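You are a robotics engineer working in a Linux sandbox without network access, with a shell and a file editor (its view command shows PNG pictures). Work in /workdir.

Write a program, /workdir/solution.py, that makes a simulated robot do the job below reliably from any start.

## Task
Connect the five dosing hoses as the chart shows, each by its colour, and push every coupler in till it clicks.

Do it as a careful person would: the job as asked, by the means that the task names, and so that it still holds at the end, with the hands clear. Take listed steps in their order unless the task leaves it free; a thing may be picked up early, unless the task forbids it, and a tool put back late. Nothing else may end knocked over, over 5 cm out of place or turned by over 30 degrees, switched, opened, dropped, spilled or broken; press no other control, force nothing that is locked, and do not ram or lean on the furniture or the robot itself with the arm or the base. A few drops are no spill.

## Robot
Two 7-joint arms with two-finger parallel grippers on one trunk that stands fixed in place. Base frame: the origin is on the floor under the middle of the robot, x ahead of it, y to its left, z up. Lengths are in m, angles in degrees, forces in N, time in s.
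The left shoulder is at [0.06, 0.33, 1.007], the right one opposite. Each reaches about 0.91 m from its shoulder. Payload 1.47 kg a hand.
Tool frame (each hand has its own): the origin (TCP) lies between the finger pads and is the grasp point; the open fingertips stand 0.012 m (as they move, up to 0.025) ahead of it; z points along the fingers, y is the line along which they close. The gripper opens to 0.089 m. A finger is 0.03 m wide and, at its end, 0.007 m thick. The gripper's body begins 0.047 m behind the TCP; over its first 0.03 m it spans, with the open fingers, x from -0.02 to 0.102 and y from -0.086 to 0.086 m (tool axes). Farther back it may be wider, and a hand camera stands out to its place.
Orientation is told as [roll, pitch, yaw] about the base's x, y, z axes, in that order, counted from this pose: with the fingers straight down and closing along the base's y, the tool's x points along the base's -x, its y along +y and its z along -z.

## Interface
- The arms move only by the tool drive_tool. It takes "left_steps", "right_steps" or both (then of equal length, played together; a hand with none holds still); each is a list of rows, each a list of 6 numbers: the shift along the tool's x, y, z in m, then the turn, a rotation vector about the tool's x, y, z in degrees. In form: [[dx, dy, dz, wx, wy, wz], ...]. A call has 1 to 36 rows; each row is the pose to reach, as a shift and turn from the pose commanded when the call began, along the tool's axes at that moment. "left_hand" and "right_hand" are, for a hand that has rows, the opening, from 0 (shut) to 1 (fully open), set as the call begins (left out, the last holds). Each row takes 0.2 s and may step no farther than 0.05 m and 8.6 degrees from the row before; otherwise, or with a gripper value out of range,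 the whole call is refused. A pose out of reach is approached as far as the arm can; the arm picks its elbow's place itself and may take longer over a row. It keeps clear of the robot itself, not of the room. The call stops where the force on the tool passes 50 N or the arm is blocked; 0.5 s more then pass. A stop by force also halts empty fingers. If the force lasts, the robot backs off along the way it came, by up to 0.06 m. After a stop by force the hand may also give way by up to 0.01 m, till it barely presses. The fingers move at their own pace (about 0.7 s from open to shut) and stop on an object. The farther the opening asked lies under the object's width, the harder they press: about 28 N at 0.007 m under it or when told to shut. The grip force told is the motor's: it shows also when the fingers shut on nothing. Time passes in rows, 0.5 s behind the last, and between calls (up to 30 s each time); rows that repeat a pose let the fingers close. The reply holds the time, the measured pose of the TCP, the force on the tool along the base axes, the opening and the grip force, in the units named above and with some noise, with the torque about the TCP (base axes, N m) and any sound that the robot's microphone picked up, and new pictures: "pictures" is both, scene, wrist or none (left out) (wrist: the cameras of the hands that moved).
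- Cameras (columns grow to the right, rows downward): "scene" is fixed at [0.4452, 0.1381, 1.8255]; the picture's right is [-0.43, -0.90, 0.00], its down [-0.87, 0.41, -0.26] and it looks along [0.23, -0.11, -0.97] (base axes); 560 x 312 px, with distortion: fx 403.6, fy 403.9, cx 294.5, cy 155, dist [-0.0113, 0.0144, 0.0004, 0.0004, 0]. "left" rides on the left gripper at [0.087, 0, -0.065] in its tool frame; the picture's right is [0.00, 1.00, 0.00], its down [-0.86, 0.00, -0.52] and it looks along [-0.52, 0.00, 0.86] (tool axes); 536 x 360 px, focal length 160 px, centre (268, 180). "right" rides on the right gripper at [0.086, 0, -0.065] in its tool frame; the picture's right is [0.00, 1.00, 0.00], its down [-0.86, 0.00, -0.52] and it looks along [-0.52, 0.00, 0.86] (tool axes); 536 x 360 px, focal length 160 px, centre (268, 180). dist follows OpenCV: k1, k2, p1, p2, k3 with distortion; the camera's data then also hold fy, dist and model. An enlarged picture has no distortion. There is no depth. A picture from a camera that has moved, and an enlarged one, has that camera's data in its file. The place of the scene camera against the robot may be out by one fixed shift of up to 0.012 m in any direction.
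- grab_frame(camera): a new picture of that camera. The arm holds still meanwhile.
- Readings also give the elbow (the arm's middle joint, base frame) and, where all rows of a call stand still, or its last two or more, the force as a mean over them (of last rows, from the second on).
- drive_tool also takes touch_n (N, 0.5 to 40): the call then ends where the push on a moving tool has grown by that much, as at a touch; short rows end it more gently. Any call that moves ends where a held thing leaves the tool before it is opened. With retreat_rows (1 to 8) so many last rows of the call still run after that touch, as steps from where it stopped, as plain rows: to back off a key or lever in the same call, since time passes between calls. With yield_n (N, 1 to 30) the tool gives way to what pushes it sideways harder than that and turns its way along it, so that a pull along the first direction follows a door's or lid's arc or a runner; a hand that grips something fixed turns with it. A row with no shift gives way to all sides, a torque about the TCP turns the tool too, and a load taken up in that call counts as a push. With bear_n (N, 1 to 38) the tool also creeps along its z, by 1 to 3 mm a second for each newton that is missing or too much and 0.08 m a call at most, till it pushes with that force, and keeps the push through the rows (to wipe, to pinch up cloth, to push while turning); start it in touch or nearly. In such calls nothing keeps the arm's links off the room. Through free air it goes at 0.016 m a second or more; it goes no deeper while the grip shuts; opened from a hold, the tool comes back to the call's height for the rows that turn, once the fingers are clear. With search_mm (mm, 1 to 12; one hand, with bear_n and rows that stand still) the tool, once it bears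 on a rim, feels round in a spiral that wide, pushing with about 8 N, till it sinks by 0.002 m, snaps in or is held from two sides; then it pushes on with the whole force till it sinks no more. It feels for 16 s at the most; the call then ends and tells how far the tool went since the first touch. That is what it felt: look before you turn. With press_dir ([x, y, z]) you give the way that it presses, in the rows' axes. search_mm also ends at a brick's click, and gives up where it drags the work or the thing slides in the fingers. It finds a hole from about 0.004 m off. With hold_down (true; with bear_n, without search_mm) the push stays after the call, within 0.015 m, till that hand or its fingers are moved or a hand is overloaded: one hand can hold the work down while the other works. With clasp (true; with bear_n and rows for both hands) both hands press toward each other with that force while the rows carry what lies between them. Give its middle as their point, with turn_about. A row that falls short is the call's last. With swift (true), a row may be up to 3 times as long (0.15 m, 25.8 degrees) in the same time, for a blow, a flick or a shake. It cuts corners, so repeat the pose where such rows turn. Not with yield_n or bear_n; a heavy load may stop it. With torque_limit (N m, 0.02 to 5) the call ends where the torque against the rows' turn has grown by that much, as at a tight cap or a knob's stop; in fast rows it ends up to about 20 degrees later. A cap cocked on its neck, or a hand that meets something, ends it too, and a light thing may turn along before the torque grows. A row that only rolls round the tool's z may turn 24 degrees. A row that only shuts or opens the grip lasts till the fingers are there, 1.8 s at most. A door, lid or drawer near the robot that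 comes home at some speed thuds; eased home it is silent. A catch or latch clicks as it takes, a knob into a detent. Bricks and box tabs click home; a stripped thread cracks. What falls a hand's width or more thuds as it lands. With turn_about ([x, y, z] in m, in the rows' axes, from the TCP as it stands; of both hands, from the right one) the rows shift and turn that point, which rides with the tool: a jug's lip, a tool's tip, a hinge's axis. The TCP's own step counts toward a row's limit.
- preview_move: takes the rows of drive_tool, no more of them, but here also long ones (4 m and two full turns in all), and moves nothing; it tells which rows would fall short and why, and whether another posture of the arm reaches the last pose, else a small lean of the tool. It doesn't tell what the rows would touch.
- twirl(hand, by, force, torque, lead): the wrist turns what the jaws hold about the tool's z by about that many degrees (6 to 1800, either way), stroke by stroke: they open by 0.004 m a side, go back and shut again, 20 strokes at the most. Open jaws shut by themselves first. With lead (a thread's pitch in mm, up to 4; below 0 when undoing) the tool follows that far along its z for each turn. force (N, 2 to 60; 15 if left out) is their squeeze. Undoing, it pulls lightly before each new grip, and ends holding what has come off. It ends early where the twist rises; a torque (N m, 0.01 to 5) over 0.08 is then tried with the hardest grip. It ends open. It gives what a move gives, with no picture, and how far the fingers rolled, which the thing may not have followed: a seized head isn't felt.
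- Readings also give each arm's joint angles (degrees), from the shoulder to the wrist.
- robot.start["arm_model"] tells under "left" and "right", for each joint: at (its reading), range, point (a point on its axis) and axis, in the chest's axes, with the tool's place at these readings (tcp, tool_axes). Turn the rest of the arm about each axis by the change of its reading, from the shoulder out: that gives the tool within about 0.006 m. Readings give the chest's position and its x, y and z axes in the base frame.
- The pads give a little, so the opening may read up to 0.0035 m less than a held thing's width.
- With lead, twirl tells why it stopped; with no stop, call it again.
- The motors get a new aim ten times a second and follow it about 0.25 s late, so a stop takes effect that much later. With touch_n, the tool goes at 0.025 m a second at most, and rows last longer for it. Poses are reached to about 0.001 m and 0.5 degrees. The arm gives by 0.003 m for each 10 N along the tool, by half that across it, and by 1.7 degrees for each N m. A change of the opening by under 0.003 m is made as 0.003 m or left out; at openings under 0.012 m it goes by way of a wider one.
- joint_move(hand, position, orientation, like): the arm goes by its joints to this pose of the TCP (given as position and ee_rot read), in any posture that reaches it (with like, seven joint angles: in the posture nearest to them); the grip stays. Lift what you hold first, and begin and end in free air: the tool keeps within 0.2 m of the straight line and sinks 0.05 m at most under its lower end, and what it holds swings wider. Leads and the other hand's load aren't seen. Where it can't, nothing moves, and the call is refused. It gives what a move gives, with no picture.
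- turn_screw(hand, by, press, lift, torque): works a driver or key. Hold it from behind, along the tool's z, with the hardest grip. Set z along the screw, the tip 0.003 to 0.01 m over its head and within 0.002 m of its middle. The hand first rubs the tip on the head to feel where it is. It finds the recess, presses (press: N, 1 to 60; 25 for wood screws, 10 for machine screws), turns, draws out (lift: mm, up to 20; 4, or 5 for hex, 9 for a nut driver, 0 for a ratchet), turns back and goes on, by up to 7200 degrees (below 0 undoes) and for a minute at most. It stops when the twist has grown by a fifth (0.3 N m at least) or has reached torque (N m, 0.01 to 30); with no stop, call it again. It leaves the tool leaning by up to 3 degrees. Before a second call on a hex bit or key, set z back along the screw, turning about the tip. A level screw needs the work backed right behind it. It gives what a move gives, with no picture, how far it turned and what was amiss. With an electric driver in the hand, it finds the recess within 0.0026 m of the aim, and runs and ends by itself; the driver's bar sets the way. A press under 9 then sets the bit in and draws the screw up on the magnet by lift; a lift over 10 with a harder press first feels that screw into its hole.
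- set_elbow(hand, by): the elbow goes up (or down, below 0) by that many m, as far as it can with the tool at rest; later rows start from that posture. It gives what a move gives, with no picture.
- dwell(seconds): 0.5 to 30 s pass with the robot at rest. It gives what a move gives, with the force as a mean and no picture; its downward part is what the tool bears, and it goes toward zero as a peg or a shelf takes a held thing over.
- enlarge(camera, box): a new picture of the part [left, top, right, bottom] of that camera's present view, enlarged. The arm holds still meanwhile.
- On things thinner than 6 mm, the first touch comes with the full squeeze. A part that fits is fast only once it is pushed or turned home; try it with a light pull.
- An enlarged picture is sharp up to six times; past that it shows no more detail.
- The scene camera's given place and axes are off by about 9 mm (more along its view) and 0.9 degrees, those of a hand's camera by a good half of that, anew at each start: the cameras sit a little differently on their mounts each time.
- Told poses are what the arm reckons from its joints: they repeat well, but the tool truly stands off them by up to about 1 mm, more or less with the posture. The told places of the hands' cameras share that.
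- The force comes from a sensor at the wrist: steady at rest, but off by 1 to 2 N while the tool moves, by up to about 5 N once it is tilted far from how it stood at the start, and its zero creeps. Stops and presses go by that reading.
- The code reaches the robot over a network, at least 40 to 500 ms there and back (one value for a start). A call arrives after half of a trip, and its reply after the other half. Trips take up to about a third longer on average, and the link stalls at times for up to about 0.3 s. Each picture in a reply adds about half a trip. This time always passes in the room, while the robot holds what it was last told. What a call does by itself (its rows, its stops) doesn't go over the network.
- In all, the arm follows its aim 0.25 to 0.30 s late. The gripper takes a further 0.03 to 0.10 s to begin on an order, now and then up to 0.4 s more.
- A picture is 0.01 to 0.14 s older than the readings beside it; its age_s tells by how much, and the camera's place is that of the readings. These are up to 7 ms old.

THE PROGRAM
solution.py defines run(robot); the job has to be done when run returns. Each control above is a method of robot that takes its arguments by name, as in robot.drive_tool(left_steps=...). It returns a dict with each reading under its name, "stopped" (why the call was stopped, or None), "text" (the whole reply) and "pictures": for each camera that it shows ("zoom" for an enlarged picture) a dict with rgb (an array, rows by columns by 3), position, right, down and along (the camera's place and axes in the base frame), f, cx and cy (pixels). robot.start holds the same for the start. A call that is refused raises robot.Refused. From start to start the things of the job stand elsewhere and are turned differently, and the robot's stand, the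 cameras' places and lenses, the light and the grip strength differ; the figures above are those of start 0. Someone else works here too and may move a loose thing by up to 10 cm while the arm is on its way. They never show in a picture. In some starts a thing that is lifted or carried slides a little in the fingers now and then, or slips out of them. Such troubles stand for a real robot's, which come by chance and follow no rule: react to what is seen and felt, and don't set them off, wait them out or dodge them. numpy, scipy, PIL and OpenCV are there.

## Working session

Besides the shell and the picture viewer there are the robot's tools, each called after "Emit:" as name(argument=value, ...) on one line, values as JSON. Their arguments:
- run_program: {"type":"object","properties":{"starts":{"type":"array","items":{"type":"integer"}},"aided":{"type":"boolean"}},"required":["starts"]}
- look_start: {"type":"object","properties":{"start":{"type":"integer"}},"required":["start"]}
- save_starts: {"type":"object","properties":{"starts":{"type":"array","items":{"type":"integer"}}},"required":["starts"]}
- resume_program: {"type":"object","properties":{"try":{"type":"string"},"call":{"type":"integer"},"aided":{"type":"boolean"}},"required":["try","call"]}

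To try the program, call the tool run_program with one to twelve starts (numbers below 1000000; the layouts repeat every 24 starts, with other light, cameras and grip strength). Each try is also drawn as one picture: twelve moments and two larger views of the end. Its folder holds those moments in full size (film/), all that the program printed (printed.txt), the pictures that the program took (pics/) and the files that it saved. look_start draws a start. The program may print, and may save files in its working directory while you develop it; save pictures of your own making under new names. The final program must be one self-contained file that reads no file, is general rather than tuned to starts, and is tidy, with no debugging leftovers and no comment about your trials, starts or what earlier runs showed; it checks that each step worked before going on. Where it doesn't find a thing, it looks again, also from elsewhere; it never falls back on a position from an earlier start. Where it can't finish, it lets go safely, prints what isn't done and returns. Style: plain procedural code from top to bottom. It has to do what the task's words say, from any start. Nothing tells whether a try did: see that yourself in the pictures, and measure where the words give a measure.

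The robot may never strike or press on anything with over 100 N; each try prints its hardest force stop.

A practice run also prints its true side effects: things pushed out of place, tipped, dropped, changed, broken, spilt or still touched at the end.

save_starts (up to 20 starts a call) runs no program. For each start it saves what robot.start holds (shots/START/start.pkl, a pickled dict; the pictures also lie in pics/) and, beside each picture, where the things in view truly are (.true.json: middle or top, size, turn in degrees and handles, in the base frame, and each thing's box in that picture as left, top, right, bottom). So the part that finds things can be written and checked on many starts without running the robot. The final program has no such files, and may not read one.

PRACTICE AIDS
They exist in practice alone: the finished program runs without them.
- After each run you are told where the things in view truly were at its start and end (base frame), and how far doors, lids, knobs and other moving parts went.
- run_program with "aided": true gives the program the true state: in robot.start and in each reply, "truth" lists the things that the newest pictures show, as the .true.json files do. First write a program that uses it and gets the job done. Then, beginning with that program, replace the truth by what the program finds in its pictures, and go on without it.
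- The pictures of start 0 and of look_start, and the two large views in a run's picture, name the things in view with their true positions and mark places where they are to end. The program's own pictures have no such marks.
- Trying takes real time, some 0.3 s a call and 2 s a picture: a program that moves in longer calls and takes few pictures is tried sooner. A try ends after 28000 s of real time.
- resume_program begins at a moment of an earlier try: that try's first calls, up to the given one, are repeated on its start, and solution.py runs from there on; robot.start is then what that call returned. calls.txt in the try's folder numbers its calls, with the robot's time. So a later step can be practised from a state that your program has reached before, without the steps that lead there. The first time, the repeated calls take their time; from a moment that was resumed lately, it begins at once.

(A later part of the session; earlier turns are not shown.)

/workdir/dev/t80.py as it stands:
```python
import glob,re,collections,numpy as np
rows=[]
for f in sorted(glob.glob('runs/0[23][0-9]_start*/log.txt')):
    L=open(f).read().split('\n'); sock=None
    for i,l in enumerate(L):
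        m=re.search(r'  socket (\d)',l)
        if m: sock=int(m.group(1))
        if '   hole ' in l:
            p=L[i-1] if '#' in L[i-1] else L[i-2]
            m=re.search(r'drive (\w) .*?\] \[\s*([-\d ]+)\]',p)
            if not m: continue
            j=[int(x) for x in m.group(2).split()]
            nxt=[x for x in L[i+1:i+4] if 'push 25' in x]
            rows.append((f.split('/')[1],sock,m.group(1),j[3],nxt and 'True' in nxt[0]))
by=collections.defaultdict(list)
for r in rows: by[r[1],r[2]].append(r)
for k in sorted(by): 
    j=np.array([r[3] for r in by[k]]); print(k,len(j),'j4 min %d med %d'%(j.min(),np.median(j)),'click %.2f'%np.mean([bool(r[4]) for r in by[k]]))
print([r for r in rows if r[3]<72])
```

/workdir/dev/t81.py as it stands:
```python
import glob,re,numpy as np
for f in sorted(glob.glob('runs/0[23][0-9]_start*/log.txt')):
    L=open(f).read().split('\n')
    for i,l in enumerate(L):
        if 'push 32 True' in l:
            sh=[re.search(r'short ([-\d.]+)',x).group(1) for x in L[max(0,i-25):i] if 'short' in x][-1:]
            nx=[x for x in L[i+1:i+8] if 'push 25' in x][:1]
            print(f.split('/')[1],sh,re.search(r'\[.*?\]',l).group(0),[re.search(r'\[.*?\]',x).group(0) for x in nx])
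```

Emit:
run_program(starts=[27,75,81,33,17,60,9,67,78,3,26,18], aided=true)

```text
start 27: the program ran to its end; ended at 824 s after 497 calls; force stops 0; side effects: none; picture: runs/039_start27/film.png
truly, at the start (base frame, m): blue dosing hose middle [0.646, 0.041, 0.744]; blue coupler middle [0.61, 0.301, 0.748], turned 11.0 degrees; blue coupler middle [0.68, -0.219, 0.748], turned 161.0 degrees; green dosing hose middle [0.664, -0.189, 0.744]; green coupler middle [0.653, -0.042, 0.748], turned 52.0 degrees; green coupler middle [0.675, -0.337, 0.748], turned 31.0 degrees; red dosing hose middle [0.572, -0.107, 0.744]; red coupler middle [0.584, 0.106, 0.748], turned 1.0 degrees; red coupler middle [0.562, -0.32, 0.748], turned -2.0 degrees; yellow dosing hose middle [0.635, 0.274, 0.744]; yellow coupler middle [0.615, 0.505, 0.748], turned 24.0 degrees; yellow coupler middle [0.671, 0.043, 0.748], turned 59.0 degrees; purple dosing hose middle [0.565, 0.362, 0.744]; purple coupler middle [0.563, 0.535, 0.748], turned -16.0 degrees; purple coupler middle [0.568, 0.189, 0.748], turned -15.0 degrees
truly, at the end (base frame, m): blue dosing hose middle [0.745, 0.193, 0.98]; blue coupler middle [0.75, 0.363, 0.909], turned -30.0 degrees; blue coupler middle [0.727, 0.066, 0.823], turned 135.0 degrees; green dosing hose middle [0.734, -0.266, 0.891]; green coupler middle [0.73, -0.228, 0.798], turned 10.0 degrees; green coupler middle [0.73, -0.316, 0.823], turned -150.0 degrees; red dosing hose middle [0.732, 0.01, 0.899]; red coupler middle [0.726, 0.154, 0.823], turned -13.0 degrees; red coupler middle [0.731, -0.122, 0.798], turned 101.0 degrees; yellow dosing hose middle [0.732, 0.345, 0.965]; yellow coupler middle [0.723, 0.498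, 0.909], turned 10.0 degrees; yellow coupler middle [0.727, 0.226, 0.823], turned 145.0 degrees; purple dosing hose middle [0.731, -0.096, 0.895]; purple coupler middle [0.726, -0.006, 0.823], turned 50.0 degrees; purple coupler middle [0.73, -0.175, 0.798], turned -164.0 degrees; cutlery polisher stop button middle [0.564, 0.72, 0.77], slid to -0.0 (shut 0.0, open 0.004)
truly, parts that move: cutlery polisher stop button slides from 0 (shut) to 4 (open) mm: -0 at the start, -0 to -0 on the way, -0 at the end
blue hose: the fingers missed it
blue hose: the fingers have no room at the blue coupler
All five hoses are connected.

start 75: the program ran to its end; ended at 798 s after 513 calls; force stops 0; side effects: none; picture: runs/039_start75/film.png
truly, at the start (base frame, m): blue dosing hose middle [0.646, 0.041, 0.744]; blue coupler middle [0.61, 0.301, 0.748], turned 11.0 degrees; blue coupler middle [0.68, -0.219, 0.748], turned 161.0 degrees; green dosing hose middle [0.664, -0.189, 0.744]; green coupler middle [0.653, -0.041, 0.748], turned 52.0 degrees; green coupler middle [0.675, -0.337, 0.748], turned 31.0 degrees; red dosing hose middle [0.572, -0.107, 0.744]; red coupler middle [0.584, 0.106, 0.748], turned 1.0 degrees; red coupler middle [0.562, -0.32, 0.748], turned -2.0 degrees; yellow dosing hose middle [0.635, 0.274, 0.744]; yellow coupler middle [0.615, 0.505, 0.748], turned 24.0 degrees; yellow coupler middle [0.671, 0.043, 0.748], turned 59.0 degrees; purple dosing hose middle [0.565, 0.363, 0.744]; purple coupler middle [0.563, 0.535, 0.748], turned -16.0 degrees; purple coupler middle [0.568, 0.19, 0.748], turned -15.0 degrees
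truly, at the end (base frame, m): blue dosing hose middle [0.747, 0.193, 0.98]; blue coupler middle [0.75, 0.363, 0.909], turned -20.0 degrees; blue coupler middle [0.727, 0.066, 0.823], turned 136.0 degrees; green dosing hose middle [0.735, -0.266, 0.891]; green coupler middle [0.73, -0.228, 0.798], turned 35.0 degrees; green coupler middle [0.73, -0.315, 0.823], turned -179.0 degrees; red dosing hose middle [0.733, 0.009, 0.899]; red coupler middle [0.726, 0.154, 0.823], turned -10.0 degrees; red coupler middle [0.73, -0.122, 0.798], turned 105.0 degrees; yellow dosing hose middle [0.732, 0.345, 0.966]; yellow coupler middle [0.723, 0.498, 0.909], turned 9.0 degrees; yellow coupler middle [0.727, 0.226, 0.823], turned 145.0 degrees; purple dosing hose middle [0.732, -0.096, 0.896]; purple coupler middle [0.726, -0.006, 0.823], turned 50.0 degrees; purple coupler middle [0.73, -0.175, 0.798], turned -167.0 degrees; cutlery polisher stop button middle [0.564, 0.72, 0.77], slid to -0.0 (shut 0.0, open 0.004)
truly, parts that move: cutlery polisher stop button slides from 0 (shut) to 4 (open) mm: -0 at the start, -0 to -0 on the way, -0 at the end
blue hose: the fingers missed it
blue hose: the fingers have no room at the blue coupler
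All five hoses are connected.

start 81: the program ran to its end; ended at 594 s after 399 calls; force stops 0; side effects: none; picture: runs/039_start81/film.png
truly, at the start (base frame, m): blue dosing hose middle [0.618, 0.107, 0.744]; blue coupler middle [0.614, 0.37, 0.748], turned 1.0 degrees; blue coupler middle [0.62, -0.156, 0.748], turned -25.0 degrees; green dosing hose middle [0.662, -0.19, 0.744]; green coupler middle [0.659, -0.042, 0.748], turned -26.0 degrees; green coupler middle [0.663, -0.338, 0.748], turned -11.0 degrees; red dosing hose middle [0.599, -0.093, 0.744]; red coupler middle [0.574, 0.119, 0.748], turned 10.0 degrees; red coupler middle [0.624, -0.304, 0.748], turned 7.0 degrees; yellow dosing hose middle [0.629, 0.309, 0.744]; yellow coupler middle [0.629, 0.542, 0.748], turned 7.0 degrees; yellow coupler middle [0.631, 0.076, 0.748], turned 26.0 degrees; purple dosing hose middle [0.574, 0.392, 0.744]; purple coupler middle [0.583, 0.564, 0.748], turned -20.0 degrees; purple coupler middle [0.565, 0.219, 0.748], turned -19.0 degrees
truly, at the end (base frame, m): blue dosing hose middle [0.733, 0.196, 0.979]; blue coupler middle [0.733, 0.365, 0.909], turned -1.0 degrees; blue coupler middle [0.726, 0.066, 0.823], turned 107.0 degrees; green dosing hose middle [0.733, -0.265, 0.891]; green coupler middle [0.73, -0.228, 0.798], turned 34.0 degrees; green coupler middle [0.73, -0.316, 0.824], turned -154.0 degrees; red dosing hose middle [0.731, 0.01, 0.899]; red coupler middle [0.726, 0.154, 0.823], turned -12.0 degrees; red coupler middle [0.73, -0.122, 0.798], turned 131.0 degrees; yellow dosing hose middle [0.732, 0.349, 0.964]; yellow coupler middle [0.72, 0.505, 0.909], turned -19.0 degrees; yellow coupler middle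 [0.726, 0.226, 0.823], turned 160.0 degrees; purple dosing hose middle [0.731, -0.096, 0.896]; purple coupler middle [0.726, -0.006, 0.823], turned 38.0 degrees; purple coupler middle [0.73, -0.175, 0.798], turned -159.0 degrees; cutlery polisher stop button middle [0.564, 0.72, 0.77], slid to -0.0 (shut 0.0, open 0.004)
truly, parts that move: cutlery polisher stop button slides from 0 (shut) to 4 (open) mm: -0 at the start, -0 to -0 on the way, -0 at the end
All five hoses are connected.

start 33: the program ran to its end; ended at 638 s after 423 calls; force stops 0; side effects: none; picture: runs/039_start33/film.png
truly, at the start (base frame, m): blue dosing hose middle [0.618, 0.107, 0.744]; blue coupler middle [0.614, 0.371, 0.748], turned 1.0 degrees; blue coupler middle [0.62, -0.155, 0.748], turned -25.0 degrees; green dosing hose middle [0.662, -0.19, 0.744]; green coupler middle [0.659, -0.042, 0.748], turned -26.0 degrees; green coupler middle [0.663, -0.338, 0.748], turned -11.0 degrees; red dosing hose middle [0.599, -0.093, 0.744]; red coupler middle [0.574, 0.119, 0.748], turned 10.0 degrees; red coupler middle [0.624, -0.304, 0.748], turned 7.0 degrees; yellow dosing hose middle [0.629, 0.309, 0.744]; yellow coupler middle [0.629, 0.542, 0.748], turned 7.0 degrees; yellow coupler middle [0.631, 0.076, 0.748], turned 26.0 degrees; purple dosing hose middle [0.574, 0.392, 0.744]; purple coupler middle [0.583, 0.565, 0.748], turned -20.0 degrees; purple coupler middle [0.565, 0.219, 0.748], turned -19.0 degrees
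truly, at the end (base frame, m): blue dosing hose middle [0.736, 0.196, 0.979]; blue coupler middle [0.733, 0.365, 0.909], turned -1.0 degrees; blue coupler middle [0.727, 0.066, 0.823], turned 131.0 degrees; green dosing hose middle [0.734, -0.265, 0.891]; green coupler middle [0.73, -0.228, 0.798], turned 31.0 degrees; green coupler middle [0.73, -0.315, 0.823], turned -151.0 degrees; red dosing hose middle [0.732, 0.009, 0.899]; red coupler middle [0.726, 0.154, 0.823], turned -17.0 degrees; red coupler middle [0.73, -0.122, 0.798], turned 125.0 degrees; yellow dosing hose middle [0.734, 0.35, 0.964]; yellow coupler middle [0.721, 0.505, 0.909], turned -18.0 degrees; yellow coupler middle [0.726, 0.226, 0.823], turned -176.0 degrees; purple dosing hose middle [0.731, -0.096, 0.895]; purple coupler middle [0.726, -0.006, 0.823], turned 51.0 degrees; purple coupler middle [0.73, -0.175, 0.798], turned -172.0 degrees; cutlery polisher stop button middle [0.564, 0.72, 0.77], slid to -0.0 (shut 0.0, open 0.004)
truly, parts that move: cutlery polisher stop button slides from 0 (shut) to 4 (open) mm: -0 at the start, -0 to -0 on the way, -0 at the end
purple hose: the left arm met something: stopped (left hand): the held
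All five hoses are connected.

start 17: the program ran to its end; ended at 639 s after 454 calls; force stops 0; side effects: none; picture: runs/039_start17/film.png
truly, at the start (base frame, m): blue dosing hose middle [0.62, 0.054, 0.744]; blue coupler middle [0.649, 0.314, 0.753], turned 3.0 degrees; blue coupler middle [0.617, -0.208, 0.748], turned 178.0 degrees; green dosing hose middle [0.645, -0.221, 0.744]; green coupler middle [0.643, -0.073, 0.748], turned -25.0 degrees; green coupler middle [0.646, -0.369, 0.748], turned -12.0 degrees; red dosing hose middle [0.56, -0.166, 0.744]; red coupler middle [0.562, 0.047, 0.748], turned 3.0 degrees; red coupler middle [0.559, -0.379, 0.748], turned -1.0 degrees; yellow dosing hose middle [0.657, 0.276, 0.744]; yellow coupler middle [0.66, 0.509, 0.748], turned 13.0 degrees; yellow coupler middle [0.659, 0.043, 0.748], turned 59.0 degrees; purple dosing hose middle [0.587, 0.324, 0.744]; purple coupler middle [0.612, 0.495, 0.748], turned -1.0 degrees; purple coupler middle [0.578, 0.152, 0.748], turned 31.0 degrees; rinse aid jerrycan middle [0.744, 0.316, 0.823], turned -94.0 degrees
truly, at the end (base frame, m): blue dosing hose middle [0.735, 0.168, 0.975]; blue coupler middle [0.703, 0.319, 0.909], turned 111.0 degrees; blue coupler middle [0.726, 0.016, 0.823], turned 161.0 degrees; green dosing hose middle [0.735, -0.316, 0.891]; green coupler middle [0.73, -0.278, 0.798], turned 33.0 degrees; green coupler middle [0.73, -0.366, 0.823], turned -179.0 degrees; red dosing hose middle [0.728, -0.041, 0.899]; red coupler middle [0.726, 0.104, 0.823], turned -16.0 degrees; red coupler middle [0.73, -0.172, 0.798], turned 104.0 degrees; yellow dosing hose middle [0.76, 0.299, 0.964]; yellow coupler middle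 [0.773, 0.443, 0.909], turned 93.0 degrees; yellow coupler middle [0.726, 0.176, 0.823], turned -159.0 degrees; purple dosing hose middle [0.735, -0.145, 0.896]; purple coupler middle [0.727, -0.056, 0.823], turned 46.0 degrees; purple coupler middle [0.73, -0.225, 0.798], turned -173.0 degrees; cutlery polisher stop button middle [0.564, 0.67, 0.77], slid to -0.0 (shut 0.0, open 0.004)
truly, parts that move: cutlery polisher stop button slides from 0 (shut) to 4 (open) mm: -0 at the start, -0 to -0 on the way, -0 at the end
All five hoses are connected.

start 60: the program ran to its end; ended at 564 s after 397 calls; force stops 0; side effects: none; picture: runs/039_start60/film.png
truly, at the start (base frame, m): blue dosing hose middle [0.607, 0.037, 0.744]; blue coupler middle [0.611, 0.3, 0.748], turned -31.0 degrees; blue coupler middle [0.601, -0.226, 0.748], turned -28.0 degrees; green dosing hose middle [0.654, -0.164, 0.744]; green coupler middle [0.663, -0.016, 0.748], turned -31.0 degrees; green coupler middle [0.643, -0.311, 0.748], turned -16.0 degrees; red dosing hose middle [0.575, -0.11, 0.744]; red coupler middle [0.577, 0.103, 0.748], turned 3.0 degrees; red coupler middle [0.572, -0.323, 0.748], turned -1.0 degrees; yellow dosing hose middle [0.644, 0.334, 0.744]; yellow coupler middle [0.638, 0.566, 0.748], turned 15.0 degrees; yellow coupler middle [0.651, 0.101, 0.748], turned 31.0 degrees; purple dosing hose middle [0.574, 0.379, 0.744]; purple coupler middle [0.58, 0.552, 0.748], turned -19.0 degrees; purple coupler middle [0.569, 0.207, 0.748], turned -18.0 degrees
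truly, at the end (base frame, m): blue dosing hose middle [0.74, 0.193, 0.981]; blue coupler middle [0.738, 0.36, 0.909], turned 0.0 degrees; blue coupler middle [0.727, 0.066, 0.824], turned 135.0 degrees; green dosing hose middle [0.735, -0.265, 0.891]; green coupler middle [0.73, -0.228, 0.798], turned 34.0 degrees; green coupler middle [0.73, -0.315, 0.823], turned -180.0 degrees; red dosing hose middle [0.732, 0.009, 0.899]; red coupler middle [0.726, 0.154, 0.823], turned -10.0 degrees; red coupler middle [0.73, -0.122, 0.798], turned 106.0 degrees; yellow dosing hose middle [0.748, 0.34, 0.967]; yellow coupler middle [0.757, 0.489, 0.909], turned 8.0 degrees; yellow coupler middle [0.727, 0.226, 0.823], turned 145.0 degrees; purple dosing hose middle [0.733, -0.096, 0.896]; purple coupler middle [0.726, -0.006, 0.823], turned 30.0 degrees; purple coupler middle [0.73, -0.175, 0.798], turned -152.0 degrees; cutlery polisher stop button middle [0.564, 0.72, 0.77], slid to -0.0 (shut 0.0, open 0.004)
truly, parts that move: cutlery polisher stop button slides from 0 (shut) to 4 (open) mm: -0 at the start, -0 to -0 on the way, -0 at the end
All five hoses are connected.

start 9: the program ran to its end; ended at 805 s after 452 calls; force stops 0; side effects: none; picture: runs/039_start9/film.png
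truly, at the start (base frame, m): blue dosing hose middle [0.618, 0.107, 0.744]; blue coupler middle [0.614, 0.37, 0.748], turned 1.0 degrees; blue coupler middle [0.62, -0.156, 0.748], turned -25.0 degrees; green dosing hose middle [0.662, -0.19, 0.744]; green coupler middle [0.659, -0.042, 0.748], turned -26.0 degrees; green coupler middle [0.663, -0.338, 0.748], turned -11.0 degrees; red dosing hose middle [0.599, -0.093, 0.744]; red coupler middle [0.574, 0.119, 0.748], turned 10.0 degrees; red coupler middle [0.624, -0.304, 0.748], turned 7.0 degrees; yellow dosing hose middle [0.629, 0.309, 0.744]; yellow coupler middle [0.629, 0.542, 0.748], turned 7.0 degrees; yellow coupler middle [0.631, 0.076, 0.748], turned 26.0 degrees; purple dosing hose middle [0.574, 0.392, 0.744]; purple coupler middle [0.583, 0.564, 0.748], turned -20.0 degrees; purple coupler middle [0.565, 0.219, 0.748], turned -19.0 degrees
truly, at the end (base frame, m): blue dosing hose middle [0.735, 0.196, 0.979]; blue coupler middle [0.733, 0.365, 0.909], turned -1.0 degrees; blue coupler middle [0.726, 0.066, 0.823], turned 107.0 degrees; green dosing hose middle [0.734, -0.265, 0.891]; green coupler middle [0.73, -0.228, 0.799], turned 34.0 degrees; green coupler middle [0.73, -0.315, 0.823], turned -157.0 degrees; red dosing hose middle [0.731, 0.01, 0.899]; red coupler middle [0.726, 0.154, 0.823], turned -15.0 degrees; red coupler middle [0.73, -0.122, 0.798], turned 133.0 degrees; yellow dosing hose middle [0.734, 0.35, 0.964]; yellow coupler middle [0.721, 0.505, 0.909], turned -13.0 degrees; yellow coupler middle [0.727, 0.226, 0.823], turned 163.0 degrees; purple dosing hose middle [0.731, -0.097, 0.896]; purple coupler middle [0.726, -0.006, 0.824], turned 50.0 degrees; purple coupler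 middle [0.73, -0.175, 0.798], turned -180.0 degrees; cutlery polisher stop button middle [0.564, 0.72, 0.77], slid to -0.0 (shut 0.0, open 0.004)
truly, parts that move: cutlery polisher stop button slides from 0 (shut) to 4 (open) mm: -0 at the start, -0 to -0 on the way, -0 at the end
purple hose: the purple coupler did not click in
All five hoses are connected.

start 67: the program ran to its end; ended at 616 s after 395 calls; force stops 0; side effects: none; picture: runs/039_start67/film.png
truly, at the start (base frame, m): blue dosing hose middle [0.613, -0.006, 0.744]; blue coupler middle [0.602, 0.257, 0.748], turned -27.0 degrees; blue coupler middle [0.623, -0.268, 0.748], turned -25.0 degrees; green dosing hose middle [0.659, -0.297, 0.744]; green coupler middle [0.641, -0.151, 0.748], turned -20.0 degrees; green coupler middle [0.676, -0.444, 0.748], turned -5.0 degrees; red dosing hose middle [0.6, -0.221, 0.744]; red coupler middle [0.584, -0.008, 0.748], turned 8.0 degrees; red coupler middle [0.616, -0.433, 0.748], turned 4.0 degrees; yellow dosing hose middle [0.645, 0.216, 0.744]; yellow coupler middle [0.639, 0.449, 0.748], turned 15.0 degrees; yellow coupler middle [0.652, -0.017, 0.748], turned 31.0 degrees; purple dosing hose middle [0.562, 0.281, 0.744]; purple coupler middle [0.556, 0.454, 0.748], turned -15.0 degrees; purple coupler middle [0.567, 0.108, 0.748], turned -14.0 degrees; rinse aid jerrycan middle [0.75, 0.258, 0.823], turned -89.0 degrees
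truly, at the end (base frame, m): blue dosing hose middle [0.728, 0.091, 0.981]; blue coupler middle [0.708, 0.256, 0.909], turned -12.0 degrees; blue coupler middle [0.726, -0.034, 0.823], turned 168.0 degrees; green dosing hose middle [0.734, -0.365, 0.891]; green coupler middle [0.73, -0.328, 0.798], turned 25.0 degrees; green coupler middle [0.73, -0.415, 0.823], turned -160.0 degrees; red dosing hose middle [0.734, -0.091, 0.899]; red coupler middle [0.726, 0.053, 0.823], turned -14.0 degrees; red coupler middle [0.73, -0.222, 0.798], turned 122.0 degrees; yellow dosing hose middle [0.749, 0.245, 0.965]; yellow coupler middle [0.764, 0.397, 0.909], turned 4.0 degrees; yellow coupler middle [0.726, 0.126, 0.823], turned 149.0 degrees; purple dosing hose middle [0.732, -0.196, 0.895]; purple coupler middle [0.726, -0.106, 0.823], turned 43.0 degrees; purple coupler middle [0.73, -0.275, 0.798], turned -175.0 degrees
truly, parts that move: cutlery polisher stop button slides from 0 (shut) to 4 (open) mm: -0 at the start, -0 to -0 on the way, -0 at the end
All five hoses are connected.

start 78: the program ran to its end; ended at 653 s after 431 calls; force stops 0; side effects: none; picture: runs/039_start78/film.png
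truly, at the start (base frame, m): blue dosing hose middle [0.6, 0.049, 0.744]; blue coupler middle [0.599, 0.312, 0.748], turned -29.0 degrees; blue coupler middle [0.6, -0.214, 0.748], turned -27.0 degrees; green dosing hose middle [0.662, -0.295, 0.744]; green coupler middle [0.664, -0.147, 0.748], turned -28.0 degrees; green coupler middle [0.658, -0.443, 0.748], turned -13.0 degrees; red dosing hose middle [0.572, -0.2, 0.744]; red coupler middle [0.561, 0.012, 0.748], turned 6.0 degrees; red coupler middle [0.584, -0.413, 0.748], turned 3.0 degrees; yellow dosing hose middle [0.646, 0.23, 0.744]; yellow coupler middle [0.635, 0.463, 0.748], turned 16.0 degrees; yellow coupler middle [0.658, -0.003, 0.748], turned 32.0 degrees; purple dosing hose middle [0.571, 0.276, 0.744]; purple coupler middle [0.584, 0.448, 0.748], turned -21.0 degrees; purple coupler middle [0.559, 0.103, 0.748], turned -20.0 degrees; rinse aid jerrycan middle [0.743, 0.246, 0.823], turned -84.0 degrees
truly, at the end (base frame, m): blue dosing hose middle [0.726, 0.081, 0.983]; blue coupler middle [0.702, 0.241, 0.909], turned -12.0 degrees; blue coupler middle [0.726, -0.034, 0.823], turned 148.0 degrees; green dosing hose middle [0.734, -0.366, 0.891]; green coupler middle [0.73, -0.328, 0.798], turned 29.0 degrees; green coupler middle [0.73, -0.416, 0.823], turned -154.0 degrees; red dosing hose middle [0.732, -0.091, 0.899]; red coupler middle [0.726, 0.053, 0.823], turned -24.0 degrees; red coupler middle [0.73, -0.222, 0.798], turned 124.0 degrees; yellow dosing hose middle [0.729, 0.245, 0.966]; yellow coupler middle [0.72, 0.397, 0.909], turned -21.0 degrees; yellow coupler middle [0.727, 0.126, 0.823], turned 165.0 degrees; purple dosing hose middle [0.731, -0.196, 0.895]; purple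 coupler middle [0.726, -0.106, 0.823], turned 45.0 degrees; purple coupler middle [0.73, -0.275, 0.798], turned -177.0 degrees; cutlery polisher stop button middle [0.564, 0.62, 0.77], slid to -0.0 (shut 0.0, open 0.004)
truly, parts that move: cutlery polisher stop button slides from 0 (shut) to 4 (open) mm: -0 at the start, -0 to -0 on the way, -0 at the end
green hose: the coupler did not come up with the fingers
All five hoses are connected.

start 3: the program ran to its end; ended at 823 s after 482 calls; force stops 0; side effects: none; picture: runs/039_start3/film.png
truly, at the start (base frame, m): blue dosing hose middle [0.646, 0.041, 0.744]; blue coupler middle [0.61, 0.301, 0.748], turned 11.0 degrees; blue coupler middle [0.68, -0.219, 0.748], turned 161.0 degrees; green dosing hose middle [0.664, -0.189, 0.744]; green coupler middle [0.653, -0.042, 0.748], turned 52.0 degrees; green coupler middle [0.675, -0.337, 0.748], turned 31.0 degrees; red dosing hose middle [0.572, -0.107, 0.744]; red coupler middle [0.584, 0.106, 0.748], turned 1.0 degrees; red coupler middle [0.562, -0.32, 0.748], turned -2.0 degrees; yellow dosing hose middle [0.635, 0.274, 0.744]; yellow coupler middle [0.615, 0.505, 0.748], turned 24.0 degrees; yellow coupler middle [0.671, 0.043, 0.748], turned 59.0 degrees; purple dosing hose middle [0.565, 0.362, 0.744]; purple coupler middle [0.563, 0.535, 0.748], turned -16.0 degrees; purple coupler middle [0.568, 0.189, 0.748], turned -15.0 degrees
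truly, at the end (base frame, m): blue dosing hose middle [0.745, 0.192, 0.98]; blue coupler middle [0.75, 0.363, 0.909], turned -27.0 degrees; blue coupler middle [0.726, 0.066, 0.823], turned 135.0 degrees; green dosing hose middle [0.735, -0.266, 0.891]; green coupler middle [0.73, -0.228, 0.798], turned 17.0 degrees; green coupler middle [0.73, -0.315, 0.823], turned -160.0 degrees; red dosing hose middle [0.731, 0.008, 0.899]; red coupler middle [0.726, 0.153, 0.823], turned -11.0 degrees; red coupler middle [0.73, -0.122, 0.798], turned 105.0 degrees; yellow dosing hose middle [0.731, 0.345, 0.966]; yellow coupler middle [0.723, 0.498, 0.909], turned 10.0 degrees; yellow coupler middle [0.727, 0.226, 0.824], turned 145.0 degrees; purple dosing hose middle [0.731, -0.097, 0.896]; purple coupler middle [0.726, -0.006, 0.823], turned 47.0 degrees; purple coupler middle [0.73, -0.175, 0.798], turned -157.0 degrees; cutlery polisher stop button middle [0.564, 0.72, 0.77], slid to -0.0 (shut 0.0, open 0.004)
truly, parts that move: cutlery polisher stop button slides from 0 (shut) to 4 (open) mm: -0 at the start, -0 to -0 on the way, -0 at the end
blue hose: the fingers missed it
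blue hose: the fingers have no room at the blue coupler
All five hoses are connected.

start 26: the program ran to its end; ended at 721 s after 421 calls; force stops 0; side effects: none; picture: runs/039_start26/film.png
truly, at the start (base frame, m): blue dosing hose middle [0.602, -0.014, 0.744]; blue coupler middle [0.602, 0.249, 0.748], turned -30.0 degrees; blue coupler middle [0.601, -0.277, 0.748], turned -27.0 degrees; green dosing hose middle [0.641, -0.313, 0.744]; green coupler middle [0.646, -0.165, 0.748], turned -30.0 degrees; green coupler middle [0.634, -0.46, 0.748], turned -15.0 degrees; red dosing hose middle [0.57, -0.26, 0.744]; red coupler middle [0.572, -0.047, 0.748], turned 3.0 degrees; red coupler middle [0.567, -0.473, 0.748], turned -1.0 degrees; yellow dosing hose middle [0.626, 0.156, 0.744]; yellow coupler middle [0.621, 0.389, 0.748], turned 14.0 degrees; yellow coupler middle [0.632, -0.077, 0.748], turned 31.0 degrees; purple dosing hose middle [0.568, 0.204, 0.744]; purple coupler middle [0.577, 0.376, 0.748], turned -19.0 degrees; purple coupler middle [0.56, 0.031, 0.748], turned -19.0 degrees
truly, at the end (base frame, m): blue dosing hose middle [0.728, 0.054, 0.973]; blue coupler middle [0.784, 0.211, 0.909], turned -5.0 degrees; blue coupler middle [0.726, -0.084, 0.823], turned 105.0 degrees; green dosing hose middle [0.728, -0.414, 0.89]; green coupler middle [0.73, -0.378, 0.798], turned 85.0 degrees; green coupler middle [0.73, -0.466, 0.823], turned 171.0 degrees; red dosing hose middle [0.727, -0.141, 0.898]; red coupler middle [0.726, 0.004, 0.823], turned -21.0 degrees; red coupler middle [0.73, -0.272, 0.798], turned 153.0 degrees; yellow dosing hose middle [0.735, 0.187, 0.967]; yellow coupler middle [0.725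, 0.339, 0.909], turned -29.0 degrees; yellow coupler middle [0.726, 0.076, 0.823], turned 117.0 degrees; purple dosing hose middle [0.731, -0.246, 0.896]; purple coupler middle [0.726, -0.156, 0.823], turned 26.0 degrees; purple coupler middle [0.73, -0.325, 0.798], turned -154.0 degrees
truly, parts that move: cutlery polisher stop button slides from 0 (shut) to 4 (open) mm: -0 at the start, -0 to -0 on the way, -0 at the end
green hose: the green coupler is not between the fingers
All five hoses are connected.

start 18: the program ran to its end; ended at 911 s after 490 calls; force stops 0; side effects: none; picture: runs/039_start18/film.png
truly, at the start (base frame, m): blue dosing hose middle [0.617, 0.032, 0.744]; blue coupler middle [0.619, 0.295, 0.748], turned -30.0 degrees; blue coupler middle [0.613, -0.231, 0.748], turned -28.0 degrees; green dosing hose middle [0.653, -0.211, 0.744]; green coupler middle [0.644, -0.063, 0.748], turned -24.0 degrees; green coupler middle [0.66, -0.358, 0.748], turned -9.0 degrees; red dosing hose middle [0.568, -0.181, 0.744]; red coupler middle [0.578, 0.032, 0.748], turned 1.0 degrees; red coupler middle [0.559, -0.394, 0.748], turned -3.0 degrees; yellow dosing hose middle [0.651, 0.24, 0.744]; yellow coupler middle [0.644, 0.473, 0.748], turned 15.0 degrees; yellow coupler middle [0.658, 0.007, 0.748], turned 31.0 degrees; purple dosing hose middle [0.567, 0.299, 0.744]; purple coupler middle [0.568, 0.472, 0.748], turned -17.0 degrees; purple coupler middle [0.567, 0.126, 0.748], turned -16.0 degrees
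truly, at the end (base frame, m): blue dosing hose middle [0.726, 0.127, 0.984]; blue coupler middle [0.703, 0.287, 0.909], turned -29.0 degrees; blue coupler middle [0.726, 0.016, 0.823], turned 131.0 degrees; green dosing hose middle [0.735, -0.315, 0.891]; green coupler middle [0.73, -0.278, 0.798], turned 13.0 degrees; green coupler middle [0.73, -0.365, 0.823], turned -154.0 degrees; red dosing hose middle [0.732, -0.041, 0.899]; red coupler middle [0.726, 0.104, 0.823], turned -14.0 degrees; red coupler middle [0.73, -0.172, 0.798], turned 124.0 degrees; yellow dosing hose middle [0.733, 0.293, 0.967]; yellow coupler middle [0.725, 0.444, 0.909], turned 4.0 degrees; yellow coupler middle [0.727, 0.176, 0.823], turned 171.0 degrees; purple dosing hose middle [0.731, -0.146, 0.896]; purple coupler middle [0.726, -0.056, 0.823], turned 49.0 degrees; purple coupler middle [0.73, -0.225, 0.798], turned -150.0 degrees; cutlery polisher stop button middle [0.564, 0.67, 0.77], slid to -0.0 (shut 0.0, open 0.004)
truly, parts that move: cutlery polisher stop button slides from 0 (shut) to 4 (open) mm: -0 at the start, -0 to -0 on the way, -0 at the end
green hose: the green coupler has slid in the fingers
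All five hoses are connected.
```

```bash
cd /workdir; sed -i 's#runs/0\[23\]\[0-9\]_start#runs/039_start#' dev/t80.py dev/t81.py; python3 dev/t80.py; python3 dev/t81.py; grep -n '!!!' runs/039_start{9,78,33}/log.txt | cut -c1-200
```

```text
(0, 'l') 13 j4 min 111 med 118 click 0.92
(1, 'l') 12 j4 min 106 med 120 click 0.92
(2, 'l') 11 j4 min 92 med 119 click 0.82
(2, 'r') 1 j4 min 90 med 90 click 1.00
(3, 'l') 12 j4 min 100 med 111 click 1.00
(4, 'l') 9 j4 min 102 med 108 click 0.89
(4, 'r') 3 j4 min 105 med 106 click 0.67
(5, 'r') 12 j4 min 104 med 106 click 0.58
(6, 'r') 12 j4 min 108 med 110 click 0.92
(7, 'l') 3 j4 min 27 med 28 click 0.00
(7, 'r') 13 j4 min 100 med 106 click 0.77
(8, 'r') 15 j4 min 114 med 117 click 0.67
(9, 'r') 12 j4 min 112 med 117 click 0.67
[('039_start9', 7, 'l', 27, False), ('039_start9', 7, 'l', 28, False), ('039_start9', 7, 'l', 28, False)]
039_start18 ['0.0055'] [  7.5  -0.9 -19.9] ['[  8.4  -1.1 -12.5]']
039_start18 ['0.0052'] [  6.5   3.1 -19.4] ['[  7.2   3.1 -12.4]']
039_start27 ['0.0083'] [  9.9  -1.5 -21.8] ['[ 10.   -1.6 -12.2]']
039_start27 ['0.0069'] [  8.    1.1 -20.7] ['[  8.7   1.1 -12.4]']
039_start3 ['0.0044'] [  3.   -0.9 -11.4] []
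039_start3 ['0.0064'] [  6.1   1.9 -13.2] []
039_start33 ['0.0075'] [  3.6  -1.  -15.3] []
039_start33 ['0.0072'] [  2.7   0.8 -10.4] []
039_start60 ['0.0050'] [  5.3  -1.3 -14.7] []
039_start60 ['0.0043'] [  3.8  -0.7 -12. ] []
039_start67 ['0.0052'] [  3.8   1.4 -13.5] []
039_start75 ['0.0066'] [  7.3   0.3 -20.7] ['[  8.6   0.1 -12.8]']
039_start75 ['0.0026'] [  5.4   1.4 -16.8] ['[  5.9   1.7 -11.6]']
039_start75 ['0.0042'] [  6.3   2.  -18.5] ['[  6.6   2.4 -11.8]']
039_start78 ['0.0077'] [  8.9   0.6 -22.3] ['[  8.7   0.  -11.1]']
039_start78 ['0.0068'] [  5.5   1.7 -21.1] ['[  5.4   1.6 -12.2]']
039_start81 ['0.0067'] [  5.1  -1.2 -14.6] []
039_start9 ['0.0063'] [  9.5   1.3 -14.9] []
039_start9 ['0.0073'] [  5.2   2.6 -12.1] []
runs/039_start9/log.txt:478: 616.7 !!! purple hose: the purple coupler did not click in
runs/039_start9/log.txt:659: 804.4 !!! All five hoses are connected.
runs/039_start78/log.txt:62:  81.5 !!! green hose: the coupler did not come up with the fingers
runs/039_start78/log.txt:622: 652.7 !!! All five hoses are connected.
runs/039_start33/log.txt:426: 477.0 !!! purple hose: the left arm met something: stopped (left hand): the held thing left the tool; the commanded pose is now the measured one
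runs/039_start33/log.txt:614: 638.2 !!! All five hoses are connected.
```

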